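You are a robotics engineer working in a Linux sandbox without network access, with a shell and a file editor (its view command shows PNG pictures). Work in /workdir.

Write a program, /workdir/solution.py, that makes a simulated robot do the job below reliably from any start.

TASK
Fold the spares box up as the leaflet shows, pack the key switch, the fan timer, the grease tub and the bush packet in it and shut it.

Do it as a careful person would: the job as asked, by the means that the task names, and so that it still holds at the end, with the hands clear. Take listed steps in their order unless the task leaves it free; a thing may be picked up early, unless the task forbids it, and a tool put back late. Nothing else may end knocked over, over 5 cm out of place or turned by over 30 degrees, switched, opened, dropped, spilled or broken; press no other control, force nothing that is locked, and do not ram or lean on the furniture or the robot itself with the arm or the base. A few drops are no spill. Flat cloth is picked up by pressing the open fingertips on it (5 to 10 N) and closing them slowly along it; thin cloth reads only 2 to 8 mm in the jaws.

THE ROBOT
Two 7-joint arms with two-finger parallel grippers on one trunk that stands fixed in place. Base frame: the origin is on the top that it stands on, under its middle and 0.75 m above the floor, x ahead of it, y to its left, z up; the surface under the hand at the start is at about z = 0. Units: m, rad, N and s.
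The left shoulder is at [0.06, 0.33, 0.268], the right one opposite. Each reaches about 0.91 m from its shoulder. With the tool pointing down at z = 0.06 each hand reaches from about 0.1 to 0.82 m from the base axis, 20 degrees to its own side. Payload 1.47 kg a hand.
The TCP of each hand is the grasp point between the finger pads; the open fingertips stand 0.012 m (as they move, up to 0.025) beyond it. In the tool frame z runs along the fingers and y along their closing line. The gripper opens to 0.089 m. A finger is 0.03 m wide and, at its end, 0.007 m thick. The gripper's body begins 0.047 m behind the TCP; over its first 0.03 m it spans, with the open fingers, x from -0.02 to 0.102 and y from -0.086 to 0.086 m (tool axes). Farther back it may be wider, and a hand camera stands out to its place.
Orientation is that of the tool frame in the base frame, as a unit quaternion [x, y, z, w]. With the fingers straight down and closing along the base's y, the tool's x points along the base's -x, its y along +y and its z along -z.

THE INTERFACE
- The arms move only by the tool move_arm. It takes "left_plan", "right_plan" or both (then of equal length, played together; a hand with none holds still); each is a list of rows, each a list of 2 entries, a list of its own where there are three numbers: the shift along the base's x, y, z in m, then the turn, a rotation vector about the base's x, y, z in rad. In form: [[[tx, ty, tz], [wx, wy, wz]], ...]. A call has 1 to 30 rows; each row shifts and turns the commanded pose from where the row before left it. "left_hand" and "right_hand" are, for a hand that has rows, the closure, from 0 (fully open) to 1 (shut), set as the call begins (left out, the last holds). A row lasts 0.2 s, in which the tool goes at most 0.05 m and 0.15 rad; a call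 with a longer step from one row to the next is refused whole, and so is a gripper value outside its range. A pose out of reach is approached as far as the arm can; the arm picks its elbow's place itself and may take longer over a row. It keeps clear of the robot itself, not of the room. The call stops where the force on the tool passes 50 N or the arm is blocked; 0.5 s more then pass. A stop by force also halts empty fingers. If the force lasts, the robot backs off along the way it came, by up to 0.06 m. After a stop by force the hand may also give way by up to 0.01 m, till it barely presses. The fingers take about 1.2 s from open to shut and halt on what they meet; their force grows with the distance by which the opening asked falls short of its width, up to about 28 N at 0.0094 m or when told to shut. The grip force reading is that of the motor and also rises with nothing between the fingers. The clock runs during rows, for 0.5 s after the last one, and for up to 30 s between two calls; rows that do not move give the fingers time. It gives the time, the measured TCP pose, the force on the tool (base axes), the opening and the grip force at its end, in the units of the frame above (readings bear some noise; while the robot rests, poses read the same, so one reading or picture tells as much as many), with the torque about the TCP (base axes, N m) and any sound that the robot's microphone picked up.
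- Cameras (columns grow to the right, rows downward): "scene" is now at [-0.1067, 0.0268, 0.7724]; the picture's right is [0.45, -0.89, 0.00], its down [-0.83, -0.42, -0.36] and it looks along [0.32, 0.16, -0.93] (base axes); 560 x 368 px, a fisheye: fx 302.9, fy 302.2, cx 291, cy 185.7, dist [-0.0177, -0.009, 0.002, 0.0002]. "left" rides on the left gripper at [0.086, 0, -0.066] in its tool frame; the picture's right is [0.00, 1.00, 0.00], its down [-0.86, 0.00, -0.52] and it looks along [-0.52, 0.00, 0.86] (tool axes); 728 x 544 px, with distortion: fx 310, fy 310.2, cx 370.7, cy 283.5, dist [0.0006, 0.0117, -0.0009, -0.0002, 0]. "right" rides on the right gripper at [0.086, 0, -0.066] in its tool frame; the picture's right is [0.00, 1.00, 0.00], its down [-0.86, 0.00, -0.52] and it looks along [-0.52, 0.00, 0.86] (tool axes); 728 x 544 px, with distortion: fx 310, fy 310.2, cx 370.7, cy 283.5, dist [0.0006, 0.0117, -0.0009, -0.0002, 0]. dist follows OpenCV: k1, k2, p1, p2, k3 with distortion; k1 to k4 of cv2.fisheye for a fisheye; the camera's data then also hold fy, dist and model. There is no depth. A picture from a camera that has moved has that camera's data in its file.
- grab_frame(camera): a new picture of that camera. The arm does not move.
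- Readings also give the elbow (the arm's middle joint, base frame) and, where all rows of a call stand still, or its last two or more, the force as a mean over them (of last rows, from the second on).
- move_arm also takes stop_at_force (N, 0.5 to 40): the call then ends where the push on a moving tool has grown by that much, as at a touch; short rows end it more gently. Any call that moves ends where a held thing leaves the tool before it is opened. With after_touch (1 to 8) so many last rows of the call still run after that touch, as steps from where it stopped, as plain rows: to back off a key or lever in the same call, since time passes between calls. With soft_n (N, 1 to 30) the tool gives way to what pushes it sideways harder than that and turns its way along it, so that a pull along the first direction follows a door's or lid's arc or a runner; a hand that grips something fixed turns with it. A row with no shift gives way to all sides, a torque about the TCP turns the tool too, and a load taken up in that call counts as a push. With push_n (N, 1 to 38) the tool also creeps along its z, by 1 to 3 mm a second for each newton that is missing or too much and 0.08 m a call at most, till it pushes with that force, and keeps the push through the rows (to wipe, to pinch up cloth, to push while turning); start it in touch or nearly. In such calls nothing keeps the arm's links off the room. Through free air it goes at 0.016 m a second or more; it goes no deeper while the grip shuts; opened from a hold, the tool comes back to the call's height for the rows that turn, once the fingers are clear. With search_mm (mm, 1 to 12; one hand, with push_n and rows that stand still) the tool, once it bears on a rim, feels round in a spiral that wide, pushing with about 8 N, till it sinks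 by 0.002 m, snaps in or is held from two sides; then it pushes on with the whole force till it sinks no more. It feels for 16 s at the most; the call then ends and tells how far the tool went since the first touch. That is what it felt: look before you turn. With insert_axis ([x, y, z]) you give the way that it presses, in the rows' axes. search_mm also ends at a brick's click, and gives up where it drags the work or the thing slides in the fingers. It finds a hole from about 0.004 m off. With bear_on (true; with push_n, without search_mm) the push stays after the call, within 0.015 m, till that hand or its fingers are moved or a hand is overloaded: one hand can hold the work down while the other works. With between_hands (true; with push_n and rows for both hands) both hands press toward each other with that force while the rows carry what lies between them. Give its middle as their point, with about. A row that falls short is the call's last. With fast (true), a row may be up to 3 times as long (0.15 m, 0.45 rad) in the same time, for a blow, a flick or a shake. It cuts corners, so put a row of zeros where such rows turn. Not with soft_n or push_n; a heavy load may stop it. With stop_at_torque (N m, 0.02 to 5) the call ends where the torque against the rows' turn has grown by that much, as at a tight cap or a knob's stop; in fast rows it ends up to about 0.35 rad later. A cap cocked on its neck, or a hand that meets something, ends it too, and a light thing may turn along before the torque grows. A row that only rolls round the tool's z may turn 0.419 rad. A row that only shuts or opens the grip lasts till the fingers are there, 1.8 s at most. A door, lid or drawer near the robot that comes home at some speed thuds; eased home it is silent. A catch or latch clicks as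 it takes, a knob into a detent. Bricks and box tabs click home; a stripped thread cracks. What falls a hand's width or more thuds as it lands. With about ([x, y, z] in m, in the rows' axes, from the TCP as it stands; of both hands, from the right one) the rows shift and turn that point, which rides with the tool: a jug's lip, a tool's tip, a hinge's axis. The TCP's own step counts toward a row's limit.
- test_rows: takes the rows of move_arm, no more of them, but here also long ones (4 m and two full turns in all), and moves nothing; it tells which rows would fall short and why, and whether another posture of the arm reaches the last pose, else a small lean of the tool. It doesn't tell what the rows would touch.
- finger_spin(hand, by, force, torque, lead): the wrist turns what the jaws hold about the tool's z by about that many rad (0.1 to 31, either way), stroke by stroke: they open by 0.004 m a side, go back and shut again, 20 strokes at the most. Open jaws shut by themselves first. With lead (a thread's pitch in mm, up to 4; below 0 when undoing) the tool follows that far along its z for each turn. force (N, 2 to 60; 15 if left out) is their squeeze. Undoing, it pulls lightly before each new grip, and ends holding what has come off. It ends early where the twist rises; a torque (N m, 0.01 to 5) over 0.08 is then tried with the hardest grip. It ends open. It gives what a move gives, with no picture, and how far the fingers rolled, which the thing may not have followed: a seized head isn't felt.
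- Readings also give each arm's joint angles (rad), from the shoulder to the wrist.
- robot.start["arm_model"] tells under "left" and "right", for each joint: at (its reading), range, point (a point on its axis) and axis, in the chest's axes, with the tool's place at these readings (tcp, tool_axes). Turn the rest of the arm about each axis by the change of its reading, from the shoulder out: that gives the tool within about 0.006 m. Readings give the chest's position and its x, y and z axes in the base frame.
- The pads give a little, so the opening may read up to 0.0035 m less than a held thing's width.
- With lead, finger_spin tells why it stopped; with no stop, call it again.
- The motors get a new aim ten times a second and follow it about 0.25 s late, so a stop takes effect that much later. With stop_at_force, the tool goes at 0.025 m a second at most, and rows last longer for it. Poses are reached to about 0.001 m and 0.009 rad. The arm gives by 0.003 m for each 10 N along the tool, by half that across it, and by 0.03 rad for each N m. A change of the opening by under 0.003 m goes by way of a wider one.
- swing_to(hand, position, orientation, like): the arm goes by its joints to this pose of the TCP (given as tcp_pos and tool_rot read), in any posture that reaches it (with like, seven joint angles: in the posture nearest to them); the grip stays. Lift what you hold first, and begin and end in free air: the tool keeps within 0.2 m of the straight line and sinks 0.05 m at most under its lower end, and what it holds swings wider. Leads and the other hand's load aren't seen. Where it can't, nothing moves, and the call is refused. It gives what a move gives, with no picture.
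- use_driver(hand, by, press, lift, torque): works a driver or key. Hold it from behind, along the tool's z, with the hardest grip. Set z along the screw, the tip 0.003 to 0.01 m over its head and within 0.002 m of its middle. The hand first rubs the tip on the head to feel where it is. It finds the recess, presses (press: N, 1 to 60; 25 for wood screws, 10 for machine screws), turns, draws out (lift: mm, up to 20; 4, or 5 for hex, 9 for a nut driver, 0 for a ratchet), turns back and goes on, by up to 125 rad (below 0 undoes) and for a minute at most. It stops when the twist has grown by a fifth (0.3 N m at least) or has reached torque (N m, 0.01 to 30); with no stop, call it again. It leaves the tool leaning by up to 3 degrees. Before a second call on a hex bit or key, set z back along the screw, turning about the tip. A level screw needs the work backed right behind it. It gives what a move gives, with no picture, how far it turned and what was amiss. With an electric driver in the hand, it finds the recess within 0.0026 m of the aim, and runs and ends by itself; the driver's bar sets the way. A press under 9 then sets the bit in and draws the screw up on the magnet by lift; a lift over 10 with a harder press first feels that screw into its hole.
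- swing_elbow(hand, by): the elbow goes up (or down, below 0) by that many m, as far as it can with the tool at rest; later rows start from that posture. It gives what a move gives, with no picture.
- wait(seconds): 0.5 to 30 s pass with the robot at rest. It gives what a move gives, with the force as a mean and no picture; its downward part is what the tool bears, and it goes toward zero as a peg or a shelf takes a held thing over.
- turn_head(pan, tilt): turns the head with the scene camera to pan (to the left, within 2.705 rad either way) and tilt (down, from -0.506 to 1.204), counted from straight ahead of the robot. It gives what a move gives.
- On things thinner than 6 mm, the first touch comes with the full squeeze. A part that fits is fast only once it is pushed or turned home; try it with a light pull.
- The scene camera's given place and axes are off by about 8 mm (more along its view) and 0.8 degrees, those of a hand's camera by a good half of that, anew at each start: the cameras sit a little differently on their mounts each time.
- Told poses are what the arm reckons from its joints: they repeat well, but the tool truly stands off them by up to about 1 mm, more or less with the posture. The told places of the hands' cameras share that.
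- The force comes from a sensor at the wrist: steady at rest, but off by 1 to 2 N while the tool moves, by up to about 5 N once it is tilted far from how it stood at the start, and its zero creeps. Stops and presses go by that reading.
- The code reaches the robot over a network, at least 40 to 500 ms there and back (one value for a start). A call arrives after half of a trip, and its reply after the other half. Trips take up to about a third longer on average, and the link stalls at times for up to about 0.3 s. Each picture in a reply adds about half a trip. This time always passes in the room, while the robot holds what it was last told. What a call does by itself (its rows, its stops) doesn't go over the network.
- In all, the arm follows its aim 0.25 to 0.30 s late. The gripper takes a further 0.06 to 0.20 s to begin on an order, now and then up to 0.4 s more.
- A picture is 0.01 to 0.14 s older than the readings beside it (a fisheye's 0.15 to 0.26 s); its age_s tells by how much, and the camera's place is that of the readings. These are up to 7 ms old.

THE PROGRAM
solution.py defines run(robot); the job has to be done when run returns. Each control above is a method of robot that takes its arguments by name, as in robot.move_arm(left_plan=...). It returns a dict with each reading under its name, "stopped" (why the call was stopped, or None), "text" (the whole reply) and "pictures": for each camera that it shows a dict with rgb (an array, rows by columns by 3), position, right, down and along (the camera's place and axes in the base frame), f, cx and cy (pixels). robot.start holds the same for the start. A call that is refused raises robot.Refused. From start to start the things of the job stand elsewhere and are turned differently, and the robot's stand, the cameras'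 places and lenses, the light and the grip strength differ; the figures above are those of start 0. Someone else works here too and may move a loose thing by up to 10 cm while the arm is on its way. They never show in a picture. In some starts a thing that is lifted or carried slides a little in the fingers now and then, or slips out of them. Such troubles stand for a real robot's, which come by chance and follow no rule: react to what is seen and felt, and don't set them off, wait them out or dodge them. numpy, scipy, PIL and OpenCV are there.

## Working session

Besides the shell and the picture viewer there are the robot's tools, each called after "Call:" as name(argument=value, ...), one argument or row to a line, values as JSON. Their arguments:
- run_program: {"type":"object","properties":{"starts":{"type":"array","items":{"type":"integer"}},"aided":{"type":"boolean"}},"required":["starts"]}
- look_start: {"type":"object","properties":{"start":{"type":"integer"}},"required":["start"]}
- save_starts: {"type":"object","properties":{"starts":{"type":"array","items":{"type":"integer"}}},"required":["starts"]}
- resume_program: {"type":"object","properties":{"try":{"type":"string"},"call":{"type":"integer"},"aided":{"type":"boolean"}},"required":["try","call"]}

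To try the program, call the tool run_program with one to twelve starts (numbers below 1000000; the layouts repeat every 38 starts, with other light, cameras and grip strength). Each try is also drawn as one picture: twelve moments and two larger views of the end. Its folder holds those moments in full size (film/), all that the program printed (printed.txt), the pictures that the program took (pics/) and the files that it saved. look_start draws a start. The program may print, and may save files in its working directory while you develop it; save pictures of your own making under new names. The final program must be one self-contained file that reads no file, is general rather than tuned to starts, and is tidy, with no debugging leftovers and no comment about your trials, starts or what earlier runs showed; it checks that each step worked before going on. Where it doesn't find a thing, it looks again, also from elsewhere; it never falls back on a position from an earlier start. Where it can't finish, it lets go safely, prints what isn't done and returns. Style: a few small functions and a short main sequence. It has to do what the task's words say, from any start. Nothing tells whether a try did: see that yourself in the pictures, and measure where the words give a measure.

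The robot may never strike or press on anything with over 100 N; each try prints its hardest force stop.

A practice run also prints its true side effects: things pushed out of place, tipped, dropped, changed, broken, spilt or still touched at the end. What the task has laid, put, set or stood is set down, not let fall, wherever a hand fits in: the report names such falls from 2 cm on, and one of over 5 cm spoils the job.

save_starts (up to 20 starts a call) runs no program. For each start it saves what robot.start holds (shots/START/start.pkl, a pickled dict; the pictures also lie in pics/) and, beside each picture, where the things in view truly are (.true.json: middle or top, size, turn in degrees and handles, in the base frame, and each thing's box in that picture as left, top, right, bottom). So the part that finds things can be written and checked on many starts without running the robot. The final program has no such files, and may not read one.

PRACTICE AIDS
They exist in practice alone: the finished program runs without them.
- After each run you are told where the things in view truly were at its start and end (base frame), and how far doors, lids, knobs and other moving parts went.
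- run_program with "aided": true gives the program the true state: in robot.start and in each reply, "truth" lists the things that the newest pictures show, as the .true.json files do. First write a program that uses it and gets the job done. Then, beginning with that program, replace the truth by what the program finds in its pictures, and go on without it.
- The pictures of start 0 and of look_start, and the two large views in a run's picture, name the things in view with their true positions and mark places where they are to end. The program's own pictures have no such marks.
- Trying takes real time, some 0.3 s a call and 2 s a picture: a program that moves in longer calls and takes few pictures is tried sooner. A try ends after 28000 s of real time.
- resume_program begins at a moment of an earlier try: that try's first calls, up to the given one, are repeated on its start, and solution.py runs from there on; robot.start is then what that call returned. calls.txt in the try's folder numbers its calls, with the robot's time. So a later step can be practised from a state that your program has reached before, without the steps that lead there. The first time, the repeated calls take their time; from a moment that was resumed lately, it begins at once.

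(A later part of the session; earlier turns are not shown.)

```bash
cd /workdir; cat src/20_vision.py src/24_table.py
```

```text
def mirrored(points):
    return [(-x, y) for x, y in points][::-1]


def across(points):
    return points + mirrored(points)


def paired(name, parent, outward, hinge, outline):
    return {'far ' + name: (parent.replace('side', 'far side'), outward, hinge, outline),
            'near ' + name: (parent.replace('side', 'near side'), 180 - outward, hinge, mirrored(outline))}


# The blank in the box frame (x away from the robot, y toward the front wall).
# Each panel: what it hangs on, the direction it points in, its hinge's distance and its outline.
PANELS = {
    'base': (None, 0, 0, across([(86.5, -71.5), (86.5, 71.5)])),
    **paired('side', 'base', 0, 86.5, [(86.5, -69), (131, -69), (131, 69), (86.5, 69)]),
    **paired('front ear', 'side', 90, 68, [(89, 68), (129, 68), (129, 106.5), (119, 126.3), (89, 126.3)]),
    **paired('back ear', 'side', -90, 68, [(89, -120.3), (119, -120.3), (129, -100.5), (129, -68), (89, -68)]),
    'front wall': ('base', 90, 71.5, across([(88, 71.5), (88, 117)])),
    'wall top': ('front wall', 90, 117, across([(88, 117), (84, 124)])),
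    'inner wall': ('wall top', 90, 124, across([(83.5, 124), (80.3, 166), (63, 166), (61, 169), (32, 169), (30, 166)])),
    'back wall': ('base', -90, 71.5, across([(88, -117), (88, -71.5)])),
    'lid': ('back wall', -90, 117, across([(82, -249.5), (82, -117)])),
    **paired('wing', 'lid', 0, 82, [(82, -242), (118.4, -228), (118.4, -162), (109, -146), (99, -133), (82, -123)]),
    'tuck': ('lid', -90, 249.5, across([(65.3, -285.5), (76.3, -249.5)])),
}
CARD = 3.0


def ramp(values, low, high):
    return np.clip((values - low) / (high - low), 0, 1)


def rim(outline, spacing):
    """Points along an anticlockwise outline, with their outward normals."""
    points, normals = [], []
    for a, b in zip(np.array(outline), np.roll(outline, -1, 0)):
        length = np.linalg.norm(b - a)
        count = int(length / spacing) + 1
        points += [a + (b - a) * (i + 0.5) / count for i in range(count)]
        normals += [turned((b - a) / length, -90)] * count
    return np.array(points), np.array(normals)


RIMS = {name: rim(panel[3], 4) for name, panel in PANELS.items()}


def panel_frames(box, folds):
    """For each panel the matrix that takes (x, y, off its middle plane, 1) to the base frame."""
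    frames = {None: np.eye(4)}
    frames[None][:2, :2], frames[None][:3, 3] = turned(np.eye(2), -box[2]), [*box[:2], CARD / 2]
    for name, (parent, outward, hinge, _) in PANELS.items():
        out, bend = np.append(unit(outward), 0), np.eye(4)
        bend[:3, :3] = cv2.Rodrigues(np.array([out[1], -out[0], 0]) * np.radians(folds.get(name, 0.0)))[0]
        bend[:3, 3] = hinge * (out - bend[:3, :3] @ out)
        frames[name] = frames[parent] @ bend
    return frames


def on_panel(frame, xy, off=0.0):
    return np.asarray(xy, float) @ frame[:3, :2].T + off * frame[:3, 2] + frame[:3, 3]


class View:
    """A picture with its camera; mount corrects the camera's told place (mm) and axes (degrees)."""

    def __init__(self, picture, mount, name=None):
        self.name, self.camera, self.mount = name, picture, mount
        self.eye = 1000 * np.array(picture['position'])
        self.rgb = cv2.GaussianBlur(picture['rgb'].astype(np.float32), (0, 0), 0.7)
        red, green, blue = np.log(self.rgb + 8).transpose(2, 0, 1)
        tint = np.dstack([red - blue, 2 * green - red - blue])
        self.light = self.rgb.max(2)
        greys = tint[(np.abs(tint).max(2) < 0.25) & (self.light > 90)]
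        self.tint = tint - np.median(np.vstack([greys, np.zeros((500, 2), np.float32)]), 0)
        self.colour = np.linalg.norm(self.tint, axis=2)
        self.white = ramp(self.colour, 0.42, 0.22) * ramp(self.light, 40, 60)
        self.wood = ramp(self.tint[..., 0], 0.22, 0.42) * (np.abs(self.tint[..., 1]) < 0.4)
        self.green = ramp(self.tint[..., 1], 0.25, 0.45) * (np.abs(self.tint[..., 0] + 0.25) < 0.45)

    def project(self, points):
        camera, k = self.camera, self.camera['dist']
        axes = cv2.Rodrigues(np.radians(self.mount[3:]))[0] @ [camera['right'], camera['down'], camera['along']]
        x, y, z = np.moveaxis((points - self.eye) @ axes.T + self.mount[:3], -1, 0)
        if camera['model'] == 'fisheye':
            angle = np.arctan2(np.hypot(x, y), z)
            scale = angle * np.polyval([*k[::-1], 1], angle ** 2) / (np.hypot(x, y) + 1e-9)
            x, y = x * scale, y * scale
        else:
            x, y = np.clip([x, y] / np.maximum(z, 1), -2, 2)
            r2 = x * x + y * y
            scale = np.polyval([k[4], k[1], k[0], 1], r2) + 2 * (k[2] * y + k[3] * x)
            x, y = x * scale + k[3] * r2, y * scale + k[2] * r2
        return np.stack([camera['f'] * x + camera['cx'], camera['fy'] * y + camera['cy']], -1)

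    def cover(self, polygons):
        mask = np.zeros(self.light.shape, np.float32)
        for polygon in polygons:
            cv2.fillPoly(mask, [np.round(16 * self.project(polygon)).astype(np.int32)], 1, shift=4)
        return mask


def sample(image, pixels):
    return cv2.remap(image, np.float32(pixels).reshape(len(pixels), -1, 2), None, cv2.INTER_LINEAR)


def find_edges(view, pixels, normals, reach):
    """Along each normal, the place where white card gives way to a colour, and whether there is one."""
    lines = pixels[:, None] + np.arange(-reach - 3, reach + 4)[:, None] * normals[:, None]
    white, colour, rgb = (sample(image, lines) for image in (view.white, view.colour, view.rgb))
    rise = colour[:, 5:-1] + colour[:, 6:] - colour[:, :-6] - colour[:, 1:-5]
    score = white[:, :-6] * white[:, 1:-5] * ramp(rise, 0.15, 0.6)
    step = ramp(colour[:, 4:-2] - colour[:, 2:-4], -0.5, 0.5)
    best = np.argmax(score * step * (1 - 0.4 * np.abs(np.linspace(-1, 1, 2 * reach + 1))), 1)
    index = np.arange(len(pixels))
    window = rgb[index[:, None], best[:, None] + np.arange(7)]
    window -= window[:, -1:].copy()
    share = np.einsum('ijk,ik->ij', window, window[:, 0]) / (np.sum(window[:, 0] ** 2, 1)[:, None] + 1)
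    offset = best - reach - 3.5 + np.clip(share, 0, 1).sum(1)
    return pixels + offset[:, None] * normals, score[index, best] > 0.3


def match_outline(view, box, folds, reach):
    """Pairs points of the box's expected silhouette with the edges that the picture shows."""
    frames = panel_frames(box, folds)
    faces = {name: CARD / 2 * np.sign((view.eye - frames[name][:3, 3]) @ frames[name][:3, 2]) for name in PANELS}
    cover = view.cover([on_panel(frames[name], PANELS[name][3], faces[name]) for name in PANELS])
    matches = {}
    for name, (points, outward) in RIMS.items():
        pixels, along, beyond = (view.project(on_panel(frames[name], p, faces[name]))
                                 for p in (points, points + turned(outward, 90), points + outward))
        normals = turned(along - pixels, 90) / (np.linalg.norm(along - pixels, axis=1)[:, None] + 1e-9)
        normals *= np.sign(np.sum(normals * (beyond - pixels), 1))[:, None]
        inside, *outside = sample(cover, pixels[:, None] + np.array([[-3], [3], [6]]) * normals[:, None]).T
        shown = (inside > 0.9) & (sum(outside) < 0.1) & (sample(view.light, pixels)[:, 0] > 35)
        edges, found = find_edges(view, pixels, normals, reach)
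        matches[name] = (faces[name], shown, found, edges, normals)
    return matches


def fit_box(views, box, folds, slack):
    """Fits the box's place and folds and, within slack, the mounts; also gives the share of the outline that fits."""
    names, mounts = [name for name in folds if folds[name]], {view.name: view.mount for view in views}
    start = np.concatenate([box, [folds[name] for name in names], *mounts.values()])
    spread = np.array([50, 50, 15] + [4] * len(names) + ([slack] * 3 + [slack / 10] * 3) * len(mounts))

    def unpack(values):
        fitted = dict(zip(mounts, values[3 + len(names):].reshape(-1, 6)))
        for view in views:
            view.mount = fitted[view.name]
        return values[:3], {**folds, **dict(zip(names, values[3:]))}

    def misses(values):
        frames, gaps = panel_frames(*unpack(values)), []
        for view, matches in zip(views, pairings):
            points = np.vstack([on_panel(frames[name], RIMS[name][0], matches[name][0]) for name in PANELS])
            shown, found, edges, normals = (np.concatenate([m[i] for m in matches.values()]) for i in (1, 2, 3, 4))
            gaps.append(np.where(found, np.sum((edges - view.project(points)) * normals, 1), 99)[shown])
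        return np.concatenate(gaps)

    values = start
    for reach in (22, 14, 8, 4, 4):
        pairings = [match_outline(view, *unpack(values), reach) for view in views]
        slopes = np.transpose([misses(values + 0.01 * step) - misses(values) for step in np.diag(spread)]) / 0.01
        for scale in (reach / 2, reach / 4, reach / 5):
            gaps = misses(values)
            weighted = slopes.T / (1 + (gaps / scale) ** 2) ** 2 / 4
            values = values - spread * np.linalg.solve(weighted @ slopes + np.eye(len(spread)),
                                                       weighted @ gaps + (values - start) / spread)
    gaps = misses(values)
    return *unpack(values), np.sum(np.abs(gaps) < 2) / max(len(gaps), 80)


def likeliest_folds(views, box, folds, trials):
    """The folds as expected, unless one of the trials suits the views clearly better."""
    def merit(trial):
        matches = [match for view in views for match in match_outline(view, box, trial, 4).values()]
        return sum(np.sum(shown * (2 * found - 1)) for _, shown, found, _, _ in matches)

    trials = [{**folds, **trial} for trial in trials]
    merits = np.array([merit(trial) for trial in trials])
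    log('scan', merit(folds), merits if len(merits) < 20 else merits.max())
    return trials[merits.argmax()] if merits.max() > merit(folds) + 10 else folds


CELL = 4.0
GROUND = np.dstack(np.meshgrid(np.arange(-200, 700, CELL), np.arange(-800, 900, CELL), 0.0, indexing='ij'))
TRAY, TRAY_FLOOR = np.array(across([(100, -100), (100, 100)])), 8.0
BLANK = np.vstack([rim(panel[3], 40)[0] for panel in PANELS.values()])
FLAT_ROOM = np.vstack([BLANK, [(171, -45), (171, 45), (-171, -40), (-171, 40), (0, 207)]])
WALLED = np.vstack([rim(across([(88, -248), (88, 73)]), 25)[0], rim(PANELS['tuck'][3], 40)[0], [(0, 95), (-118, -150), (-118, -227)]])
FAR_WING_ROOM = np.vstack([WALLED, [(118, -150), (118, -227), (155, -165)]])
NEAR_WING_ROOM = np.vstack([WALLED, [(-155, -165), (-25, -325), (100, 0), (100, -175)]])


def from_above(views, pick, z=0):
    """The most that any view shows of something at each cell of the table, at height z."""
    return np.max([sample(np.float32(pick(view)), view.project(GROUND + [0, 0, z])) for view in views], 0)


def box_outlines(folds):
    frames = panel_frames([0, 0, 0], folds)
    return [on_panel(frames[name], panel[3])[:, :2] for name, panel in PANELS.items()]


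def footprint(outlines, frame, corner=GROUND[0, 0, :2], shape=GROUND.shape[:2]):
    mask = np.zeros(shape, np.float32)
    for outline in outlines:
        cells = (frame[:2] + turned(outline, frame[2]) - corner) / CELL
        cv2.fillPoly(mask, [np.round(cells[:, ::-1]).astype(np.int32)], 1)
    return mask


def search_shape(evidence, outlines, yaws, margin=5, allowed=np.abs(GROUND[..., 0] - 220) <= 240):
    """The place on the table where a shape best fills the evidence for it, with none around it, and how well."""
    found = []
    for yaw in yaws:
        shape = footprint(outlines, np.array([0, 0, yaw]), -82 * CELL, (165, 165))
        border = cv2.dilate(shape, np.ones((2 * margin + 1,) * 2)) - shape
        score = cv2.filter2D(evidence, -1, (shape - 2 * border) / shape.sum(), borderType=cv2.BORDER_CONSTANT)
        score[~allowed] = -np.inf
        found.append((score.max(), *GROUND.reshape(-1, 3)[score.argmax(), :2], yaw))
    return np.array(max(found)[1:]), max(found)[0]


def search_box(views, folds):
    evidence = np.where(from_above(views, lambda v: v.wood) > 0.5, -1, from_above(views, lambda v: v.white))
    return search_shape(evidence, box_outlines(folds), range(-180, 180, 3))[0]


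def search_tray(views):
    green, wood = (from_above(views, pick, TRAY_FLOOR) for pick in (lambda v: v.green, lambda v: v.wood))
    return search_shape(green - 0.3 * wood * (1 - green), [0.94 * TRAY], range(0, 90, 2))[0]


def free_room(views, box, folds, tray):
    """For each cell, how far the nearest of the other things on the table is (below 0 within one)."""
    own = cv2.dilate(footprint(box_outlines(folds), box), np.ones((7, 7))) > 0
    coloured = from_above(views, lambda v: (v.colour > 0.3) & (v.wood < 0.1)) > 0.5
    upright = (from_above(views, lambda v: v.white) > 0.5) & (GROUND[..., 0] > 390) & ~own
    taken = (coloured | upright) & (from_above(views, lambda v: v.wood) < 0.95)
    taken = ndimage.binary_closing(ndimage.binary_opening(taken, iterations=2), iterations=6)
    taken |= footprint([0.94 * TRAY], tray) > 0
    return CELL * (ndimage.distance_transform_edt(~taken) - ndimage.distance_transform_edt(taken)) - 12


def spread_out(points, places):
    """Points of the box frame in the base frame, for each of many places of the box."""
    flat = np.asarray(points, float) @ [1, 1j]
    moved = flat * np.exp(1j * np.radians(places[..., 2:])) + places[..., :1] + 1j * places[..., 1:2]
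    return np.stack([moved.real, moved.imag], -1)


def clearance(room, points, places):
    cells = np.clip((spread_out(points, places) - GROUND[0, 0, :2]) / CELL + 0.5, 0, np.array(room.shape) - 1)
    return room[cells[..., 0].astype(int), cells[..., 1].astype(int)].min(-1)


def best_place(room, points, wish):
    """A place with room for these points of the box frame: as near to the wished one as may be."""
    places = np.stack(np.meshgrid(np.arange(240, 380, 5), np.arange(-260, 261, 5), np.arange(-15, 16, 5)), -1)
    places = places.reshape(-1, 3).astype(float)
    cost = 8 * np.maximum(6 - clearance(room, points, places), 0) + np.abs(places - [*wish, 0]) @ [1, 0.5, 3]
    return places[cost.argmin()]


def slide_path(room, start, goal):
    """A short way for the flat blank that keeps it off the other things, as many places."""
    def lay(stops):
        ends = np.concatenate([np.broadcast_to(start, (len(stops), 1, 3)), stops,
                               np.broadcast_to(goal, (len(stops), 1, 3))], 1)
        return np.concatenate([np.linspace(ends[:, i], ends[:, i + 1], 17, axis=1)[:, 1:] for i in range(3)], 1)

    random, best = np.random.default_rng(0), np.linspace(start, goal, 4)[1:3]
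    for scatter in (90, 90, 60, 40, 25, 15):
        stops = best + random.normal(size=(400, 2, 3)) * [scatter, scatter, scatter / 3]
        stops[0] = best
        paths = lay(stops)
        steps = np.linalg.norm(np.diff(paths, axis=1, prepend=np.broadcast_to(start, (400, 1, 3))) * [1, 1, 2], axis=2)
        trouble = np.maximum(20 - clearance(room, BLANK, paths), 0) + np.maximum(120 - paths[..., 0], 0) / 4
        best = stops[np.argmin(np.sum(steps * (1 + (trouble / 8) ** 2), 1))]
    return np.vstack([start, lay(best[None])[0]])
```

```bash
cd /workdir; cat src/26_things.py src/28_bench.py src/40_pack.py src/90_main.py; cat dev/shim.py dev/mk.sh dev/sum.sh dev/e13.py
```

```text
def oblong(length, width):
    return across([(length / 2, -width / 2), (length / 2, width / 2)])


def pale(view):
    return ramp(view.colour, 0.28, 0.16) * ramp(view.light / (cv2.blur(view.light, (75, 75)) + 1), 1.0, 1.2)


def keys(view):
    return cv2.dilate(np.maximum(pale(view), ramp(-view.tint[..., 1], 0.2, 0.4)), np.ones((3, 3)))


def yellow(view):
    return ramp(view.tint @ [-0.35, 1], 0.01, 0.07) * ramp(view.tint @ [1, -1], 0.03, 0.12)


def blue(view):
    return ramp(-view.tint[..., 0] - np.abs(view.tint[..., 1]), 0.1, 0.25)


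# What marks a thing's top, the top's outline and height, the turn after which it looks the same,
# the thing's width between the jaws and its place in the box.
Thing = namedtuple('Thing', 'marks outline height period width slot')
THINGS = {
    'key switch': Thing(keys, oblong(64, 16), 26, 180, 26, (-56, -12)),
    'fan timer': Thing(pale, oblong(40, 40), 18, 90, 44, (-5, -38)),
    'grease tub': Thing(yellow, 21 * unit(np.arange(0, 360, 15)).T, 27, 30, 46, (-5, 19)),
    'bush packet': Thing(blue, oblong(53, 33), 18, 180, 36, (51, -10)),
}


def search_thing(views, thing, around, radius):
    """The place of a thing's top within the radius, or None where the views don't show one."""
    evidence = from_above(views, thing.marks, TRAY_FLOOR + thing.height)
    allowed = distance(GROUND[..., :2], around[:2]) < radius
    found, merit = search_shape(evidence, [thing.outline], range(0, thing.period, 5), 2, allowed)
    log('  thing', found, 100 * merit)
    return found if merit > 0.3 else None


def still_there(view, thing, found):
    evidence = from_above([view], thing.marks, TRAY_FLOOR + thing.height)
    merit = search_shape(evidence, [thing.outline], found[2:], 0, distance(GROUND[..., :2], found[:2]) < 6)[1]
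    log('  still', 100 * merit)
    return merit > 0.68


class Bench:
    """What the robot knows: the box's place and folds, the free room, and how its cameras sit."""

    def __init__(self, arms):
        self.arms, self.box, self.folds, self.tray, self.room = arms, None, {}, None, None
        self.mounts = {camera: np.zeros(6) for camera in (LEFT, RIGHT, 'scene')}

    def view(self, camera):
        return View(self.arms.robot.grab_frame(camera=camera)['pictures'][camera], self.mounts[camera], camera)

    def pose(self, xy, z, azimuth, lean=(0, 0)):
        return place(self.box, xy, z, azimuth, lean)

    def leaning(self, hand, spots, lean=(0, 0), toward=None):
        """Adds to the lean till the wrist is far enough from its own base at these spots of the box frame."""
        away = np.array(spots) - turned(BASES[hand] - self.box[:2], -self.box[2])
        toward = away.mean(0) if toward is None else np.array(toward) * np.sign(away.mean(0) @ toward)
        leans = lean + np.arange(28)[:, None] * toward / np.linalg.norm(toward)
        wrists = away + WRIST * np.sin(np.radians(leans))[:, None]
        return leans[np.minimum(np.linalg.norm(wrists, axis=2).min(1), NEAREST).argmax()]

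    def survey(self):
        """Looks over the whole table from several places."""
        arms, views = self.arms, []
        arms.play({hand: [arms.raised(hand, HIGH), np.array([min(pose[0], 320), pose[1], HIGH, *pose[3:]])]
                   for hand, pose in arms.aim.items()}, width=0)
        arms.reply.update(arms.robot.turn_head(pan=0.0, tilt=1.2))
        for x, y, azimuth in ((280, 260, -150), (330, 340, 0), (300, 120, 0)):
            arms.hover({RIGHT: np.array([x, -y, HIGH, -azimuth, 0, 0]), LEFT: np.array([x, y, HIGH, azimuth, 0, 0])},
                       by_joints=not views)
            views += [self.view(camera) for camera in (LEFT, RIGHT, 'scene')[:2 + (y > 300)]]
        self.box, self.tray = search_box(views, self.folds), search_tray(views)
        self.room = free_room([view for view in views if view.camera['model'] != 'fisheye'],
                              self.box, self.folds, self.tray)
        log('survey', self.box, true_box(), self.tray)

    def update(self, views, trials=None, slack=1):
        """Takes the box's place and folds from the views; tells whether it could be made out."""
        def fit(guess):
            found = fit_box(views, guess, self.folds, slack)
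            if trials:
                found = fit_box(views, found[0], likeliest_folds(views, *found[:2], trials), slack / 2)
            report(self, *found)
            return found

        fits = [fit(self.box)]
        if fits[0][2] < 0.75:
            fits.append(fit(search_box(views, self.folds)))
        box, folds, quality = max(fits, key=lambda found: found[2])
        if quality > 0.6:
            self.box = box
            self.folds.update({name: folds[name] for name in (trials[0] if trials else ())})
        return quality > 0.6

    def glance(self):
        """Finds the flat blank from where the hands are, even with a camera that is not yet calibrated."""
        return any(self.update([self.view(hand)], slack=3) for hand in (RIGHT, LEFT))

    def look(self, trials=None):
        """Looks at the box with both hands from above; trials are states that the folds to measure may be in."""
        for _ in range(3):
            self.arms.hover({LEFT: self.pose((0, 55), HIGH, 90), RIGHT: self.pose((0, -155), HIGH, -90)})
            if self.update([self.view(LEFT), self.view(RIGHT)], trials):
                return
            self.survey()
        raise Unfinished('the box cannot be made out')

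    def calibrate(self, hand):
        """Finds how the hand's camera sits from views of the flat blank from all round."""
        side, views = 1 if hand == LEFT else -1, []
        for azimuth in (90, -30, -150):
            self.arms.hover({OTHER[hand]: self.pose((20, -50 - 240 * side), HIGH, -90 * side),
                             hand: self.pose((max(10, 305 - self.box[0]), -50 + 30 * side), 190, azimuth * side)})
            views.append(self.view(hand))
        box, _, quality = fit_box(views, self.box, {}, slack=3)
        log('calibrate', hand, views[0].mount * [1, 1, 1, 10, 10, 10], box, true_box(), 100 * quality)
        if quality > 0.6:
            self.box, self.mounts[hand] = box, views[0].mount
        return quality > 0.6


CARRY = 72.0


def grip_on(found, azimuth, z):
    """The left hand's pose over a place, leaning away from its base where that is too near."""
    lack = max(195 - distance(found[:2], BASES[LEFT]), 0)
    return np.array([*found[:2], z, azimuth, *(np.degrees(np.arcsin(lack / WRIST)) * unit(heading(LEFT, found[:2])))])


def grip_azimuths(found, period):
    """The ways in which the left hand can take a thing, the one with most room for its camera first."""
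    def cost(azimuth):
        room = distance(np.array([*BASES.values(), (0, 0)]), found[:2] + 100 * unit(azimuth)).min()
        return max(200 - room, 0) + abs(azimuth - 90) / 10

    azimuths = np.arange(found[2] % period - 180, 180, period)
    return sorted(azimuths[(np.abs(azimuths) < 130) & (np.abs(azimuths - heading(LEFT, found[:2])) < 155)], key=cost)


def find_thing(bench, thing, around, attempt):
    """Looks for a thing near a place, from another side at each attempt."""
    bearing = heading(LEFT, around[:2])
    spot = BASES[LEFT] + max(distance(around[:2], BASES[LEFT]) + 40, 240) * unit(bearing)
    azimuth = min(bearing + (0, -70, 60)[attempt % 3], 120)
    bench.arms.hover({LEFT: np.array([min(spot[0], 380), spot[1], HIGH, azimuth, 0, 0]),
                      RIGHT: bench.pose((20, -290), HIGH, -90)})
    return search_thing([bench.view(LEFT)], thing, around, 230)


def reach_for(bench, thing, found, attempt):
    """Brings the left hand down over a thing, looking again on the way; gives the pose to grip it in."""
    for _ in range(4):
        if found is None:
            break
        azimuths = grip_azimuths(found, thing.period)
        above = grip_on(found, azimuths[attempt % len(azimuths)], 130)
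        bench.arms.travel({LEFT: above}, z=130, width=thing.width + 22)
        found = search_thing([bench.view(LEFT)], thing, found, 150)
        if found is None:
            break
        twist = (found[2] - above[3] + thing.period / 2) % thing.period - thing.period / 2
        if distance(found[:2], above[:2]) < 20 and abs(twist) < 20:
            bench.arms.move(LEFT, grip_on(found, above[3] + twist, 54))
            if still_there(bench.view(LEFT), thing, found):
                on_tray = np.abs(turned(found[:2] - bench.tray[:2], -bench.tray[2])).max() < 100
                return grip_on(found, above[3] + twist, 6 + (TRAY_FLOOR if on_tray else CARD))
    return None


def holds(arms, width):
    return abs(arms.width(LEFT) - width) < 7


def take(arms, grip, width):
    """Grips a thing of this width from above and lifts it; tells whether it is in the jaws."""
    arms.touch(LEFT, grip + [0, 0, np.hypot(*grip[4:]) / 4, 0, 0, 0], force=4, step=5)
    log('down', grip, arms.pose(LEFT)[2], arms.force(LEFT))
    if arms.pose(LEFT)[2] < grip[2] + 8:
        arms.move(LEFT, *[arms.aim[LEFT]] * 5, width=0)
        log('grip', arms.width(LEFT), arms.force(LEFT))
        if holds(arms, width):
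            arms.move(LEFT, arms.raised(LEFT, CARRY), step=15)
            return holds(arms, width)
        let_go(arms, LEFT, width + 22)
    return False


def set_down(arms, pose, width):
    """Carries what the left hand holds to the pose and lets go once it stands there; tells whether it does."""
    way = np.linspace(arms.aim[LEFT], [*pose[:2], CARRY, *pose[3:]], 7)[1:]
    for point in way[:-1]:
        point[:2] = BASES[LEFT] + max(distance(point[:2], BASES[LEFT]), NEAREST) * unit(heading(LEFT, point[:2]))
    arrived = arms.move(LEFT, *way, step=30)
    log('carried', arms.width(LEFT), arms.force(LEFT), arms.pose(LEFT))
    if arrived and holds(arms, width):
        arms.touch(LEFT, pose - [0, 0, 9, 0, 0, 0], force=4, step=5)
        log('set', arms.pose(LEFT)[2] - pose[2], arms.width(LEFT), arms.force(LEFT)); snap(arms, LEFT)
        if holds(arms, width) and arms.pose(LEFT)[2] < pose[2] + 12:
            let_go(arms, LEFT, arms.width(LEFT) + 8)
            return True
    arms.lift(LEFT, CARRY)
    return False


def pack(bench, name):
    """Puts one thing in its place in the box."""
    arms, thing, around = bench.arms, THINGS[name], bench.tray
    for attempt in range(7):
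        mark(bench, name)
        grip, packed = reach_for(bench, thing, find_thing(bench, thing, around, attempt), attempt), False
        truly(name, grip)
        if grip is not None and take(arms, grip, thing.width):
            packed = set_down(arms, bench.pose(thing.slot, CARD + 6, 90, (0, grip[4:] @ unit(grip[3]))), thing.width)
            if not packed and holds(arms, thing.width):
                set_down(arms, grip, thing.width)
            around = arms.pose(LEFT)
        arms.lift(LEFT, HIGH)
        bench.look()
        truly(name, bench.pose(thing.slot, 0, 90))
        if packed:
            return
    raise Unfinished(f'the {name} could not be packed')


def fold_box(bench):
    for name in ('far side', 'near side'):
        fold(bench, name, fold_side, 87, 82)
    for name in ('near back ear', 'far back ear', 'far front ear', 'near front ear'):
        fold(bench, name, fold_ear, 82, 65)
    fold(bench, 'front wall', roll_front, 90, 230, FRONT_STATES)
    fold(bench, 'far wing', fold_wing, 90, 80)
    fold(bench, 'tuck', fold_tuck, 82, 68)
    fold(bench, 'near wing', fold_wing, 90, 80)
    fold(bench, 'back wall', lift_lid, 12, 18, LID_STATES)
    fold(bench, 'back wall', raise_back, 44, 40, LID_STATES)


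def run(robot):
    bench = Bench(Arms(robot))
    try:
        prepare(bench)
        fold_box(bench)
        for name in THINGS:
            pack(bench, name)
        fold(bench, 'lid', shut_lid, 91, 165, LID_STATES)
    except Unfinished as trouble:
        log('NOT DONE', trouble)
        print('Not done:', trouble)

# ---- development shim
import json, pickle, base64, zlib, traceback
np.set_printoptions(precision=1, suppress=True, linewidth=170)
LOG = open('log.txt', 'w', buffering=1); RAW = open('raw.txt', 'w', buffering=1)
CALLS = [0]; CLOCK = [0]; TRUTH = {}; FRESH = {}
def log(*a):
    print(f'[{CALLS[0]}]', *[np.round(x, 1) if isinstance(x, (float, np.floating, np.ndarray)) else x for x in a], file=LOG)
class Spy:
    def __init__(s, r, first=0): s.r = r; s.start = r.start; s.Refused = r.Refused; CALLS[0] = first; s.note(r.start)
    def note(s, r):
        CLOCK[0] = r.get('clock', CLOCK[0])
        for t in r.get('truth') or []: TRUTH[t['name'].replace('spares box ', '')] = t; FRESH[t['name'].replace('spares box ', '')] = CALLS[0]
    def __getattr__(s, name):
        def f(**kw):
            r = getattr(s.r, name)(**kw); CALLS[0] += 1; s.note(r)
            print(json.dumps(dict({k: v for k, v in r.items() if k not in ('pictures', 'text', 'arm_model')}, call=CALLS[0], name=name, opts={k: v for k, v in kw.items() if 'plan' not in k}), default=lambda o: o.tolist()), file=RAW)
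            if name != 'grab_frame':
                for l in r['text'].split('\n'):
                    if l and not l.startswith(('clock', 'left_', 'right_', 'chest', 'head', 'left joints', 'right joints')) and 'changed by as much as was asked' not in l and 'stops so far' not in l: log('  >', l[:200])
            return r
        return f
SHORT = {'left side': 'far side', 'right side': 'near side', 'left front ear': 'far front ear', 'right front ear': 'near front ear', 'left back ear': 'far back ear', 'right back ear': 'near back ear', 'front wall': 'front wall', 'wall top': 'wall top', 'inner wall': 'inner wall',
         'back wall': 'back wall', 'lid': 'lid', 'left lid wing': 'far wing', 'right lid wing': 'near wing', 'lid flap': 'tuck'}
def abbr(n): return ''.join(w[0] for w in n.split()).upper()
def true_folds(age=3): return {SHORT[n]: t['now'] for n, t in TRUTH.items() if n in SHORT and CALLS[0] - FRESH[n] <= age}
def snap(arms, cam):
    arms.robot.grab_frame(camera=cam)
    log('   snap', true_box(), *[f'{abbr(n)}={a:.0f}' for n, a in sorted(true_folds(0).items()) if abs(a) > 0.9 and n in ('back wall', 'lid', 'tuck', 'far wing', 'near wing', 'wall top')])
def true_box():
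    t = TRUTH.get('spares box')
    return np.array([t['centre'][0] * 1000, t['centre'][1] * 1000, t['yaw'] % 360 - 180]) if t else np.zeros(3)
def report(bench, box, folds, quality):
    T = true_folds(); err = box - true_box(); err[2] = (err[2] + 180) % 360 - 180
    log(f'  fit q={100 * quality:.0f}', box, 'err', err if TRUTH else '', *[f'{abbr(n)}={folds.get(n, 0):.0f}/{T[n]:.0f}' if n in T else f'{abbr(n)}={folds[n]:.0f}' for n in PANELS if folds.get(n) or abs(T.get(n, 0)) > 2])
def mark(bench, name):
    log('==', name, f't={CLOCK[0]:.0f}')
    state = dict(bench.__dict__, arms=None, room=np.clip(bench.room, -120, 120).astype(np.int8), aim=bench.arms.aim)
    open(f'state_{CALLS[0]}.txt', 'w').write(base64.b64encode(zlib.compress(pickle.dumps(state))).decode())
def restored(robot, call, text):
    bench = Bench(Arms(Spy(robot, call))); state = pickle.loads(zlib.decompress(base64.b64decode(text))); state.pop('aim')
    bench.__dict__.update(state, arms=bench.arms, room=state['room'].astype(float)); return bench
def truly(name, pose):
    t = TRUTH.get(name)
    if t and pose is not None:
        d = turned(np.array(t['centre'][:2]) * 1000 - pose[:2], -pose[3]); per = THINGS[name].period
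        log('  truly', name, 'along/across', d, 'yaw', (t['yaw'] - pose[3] + per / 2) % per - per / 2, 'z', t['foot_top_z'], 'tilt', t['tilt'], 'age', CALLS[0] - FRESH[name])
#!/bin/bash
# mk.sh            : whole program with logging
# mk.sh eN TRY CALL: dev/eN.py defines go(bench); resumes from the state marked at CALL of TRY
cd /workdir; cat src/*.py dev/shim.py > solution.py
if [ -z "$1" ]; then printf '\n_run = run\ndef run(robot):\n    _run(Spy(robot))\n' >> solution.py
elif [ -z "$2" ]; then cat dev/$1.py >> solution.py; printf '\ndef run(robot):\n    go(Bench(Arms(Spy(robot))))\n' >> solution.py
else cat dev/$1.py >> solution.py; printf '\ndef run(robot):\n    go(restored(robot, %s, "%s"))\n' $3 "$(cat runs/$2/state_$3.txt)" >> solution.py; fi
python3 -c "import ast;ast.parse(open('solution.py').read())"
#!/bin/bash
# sum.sh RUN: one paragraph per start: steps with times, replies, outcome
for d in /workdir/runs/$1_*; do echo "--- ${d##*/}"; grep -E "==|DONE|  >|Error" $d/log.txt | sed -E 's/out of reach, approached as far as the arm can: row [0-9]+ \(row [0-9]+:/OOR/; s/; the commanded pose.*//; s/ +/ /g; s/== //; s/stopped in row [0-9]+/stop/; s/the force on the tool/F/' | grep -v -E "${2:-xxxx}" | cut -c1-95 | awk '{printf "%s|", $0} END {print ""}' | cut -c1-${3:-1500}; done
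def go(bench):
    prepare(bench)
    folded = False
    try:
        fold_box(bench); folded = True
    except Unfinished as trouble:
        log('NOT DONE', trouble)
        if not bench.folds.get('far side'): return
    try:
        for name in THINGS if folded else ['bush packet']:
            pack(bench, name)
        if folded: fold(bench, 'lid', shut_lid, 91, 165, LID_STATES); log('DONE')
    except Unfinished as trouble:
        log('NOT DONE', trouble)
```

```bash
cd /workdir; ls dev runs | head -120
```

```text
dev:
cam.py
dry.py
e1.py
e10.py
e11.py
e12.py
e13.py
e2.py
e3.py
e4.py
e5.py
e6.py
e7.py
e8.py
e9.py
fk.py
kin.py
layouts.py
lib.py
mk.sh
mont.py
probe_data.py
raw.py
shim.py
sum.sh
t_plan.py
t_room.py
t_survey.py
topview.py
vt.py

runs:
003_start0
004_start0
005_start0
006_start2
007_start2
007_start30
008_start30
009_start2
010_start2
011_start2
012_start16
013_start2
014_start2
015_start0
015_start2
015_start3
015_start8
016_start2
017_start2
018_start2
019_start2
020_start2
021_start2
022_start2
023_start2
024_start2
025_start2
026_start2
027_start2
028_start2
029_start2
030_start2
031_start2
032_start2
033_start2
034_start2
035_start2
036_start2
037_start39
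037_start43
037_start54
037_start59
037_start60
037_start65
037_start69
037_start75
038_start1
038_start2
038_start22
039_start2
039_start21
039_start22
039_start5
040_start2
040_start22
040_start37
040_start5
041_start0
041_start1
041_start15
041_start21
041_start23
041_start26
041_start29
041_start3
041_start31
041_start33
041_start7
041_start9
042_start15
042_start2
042_start22
042_start29
042_start31
042_start37
```

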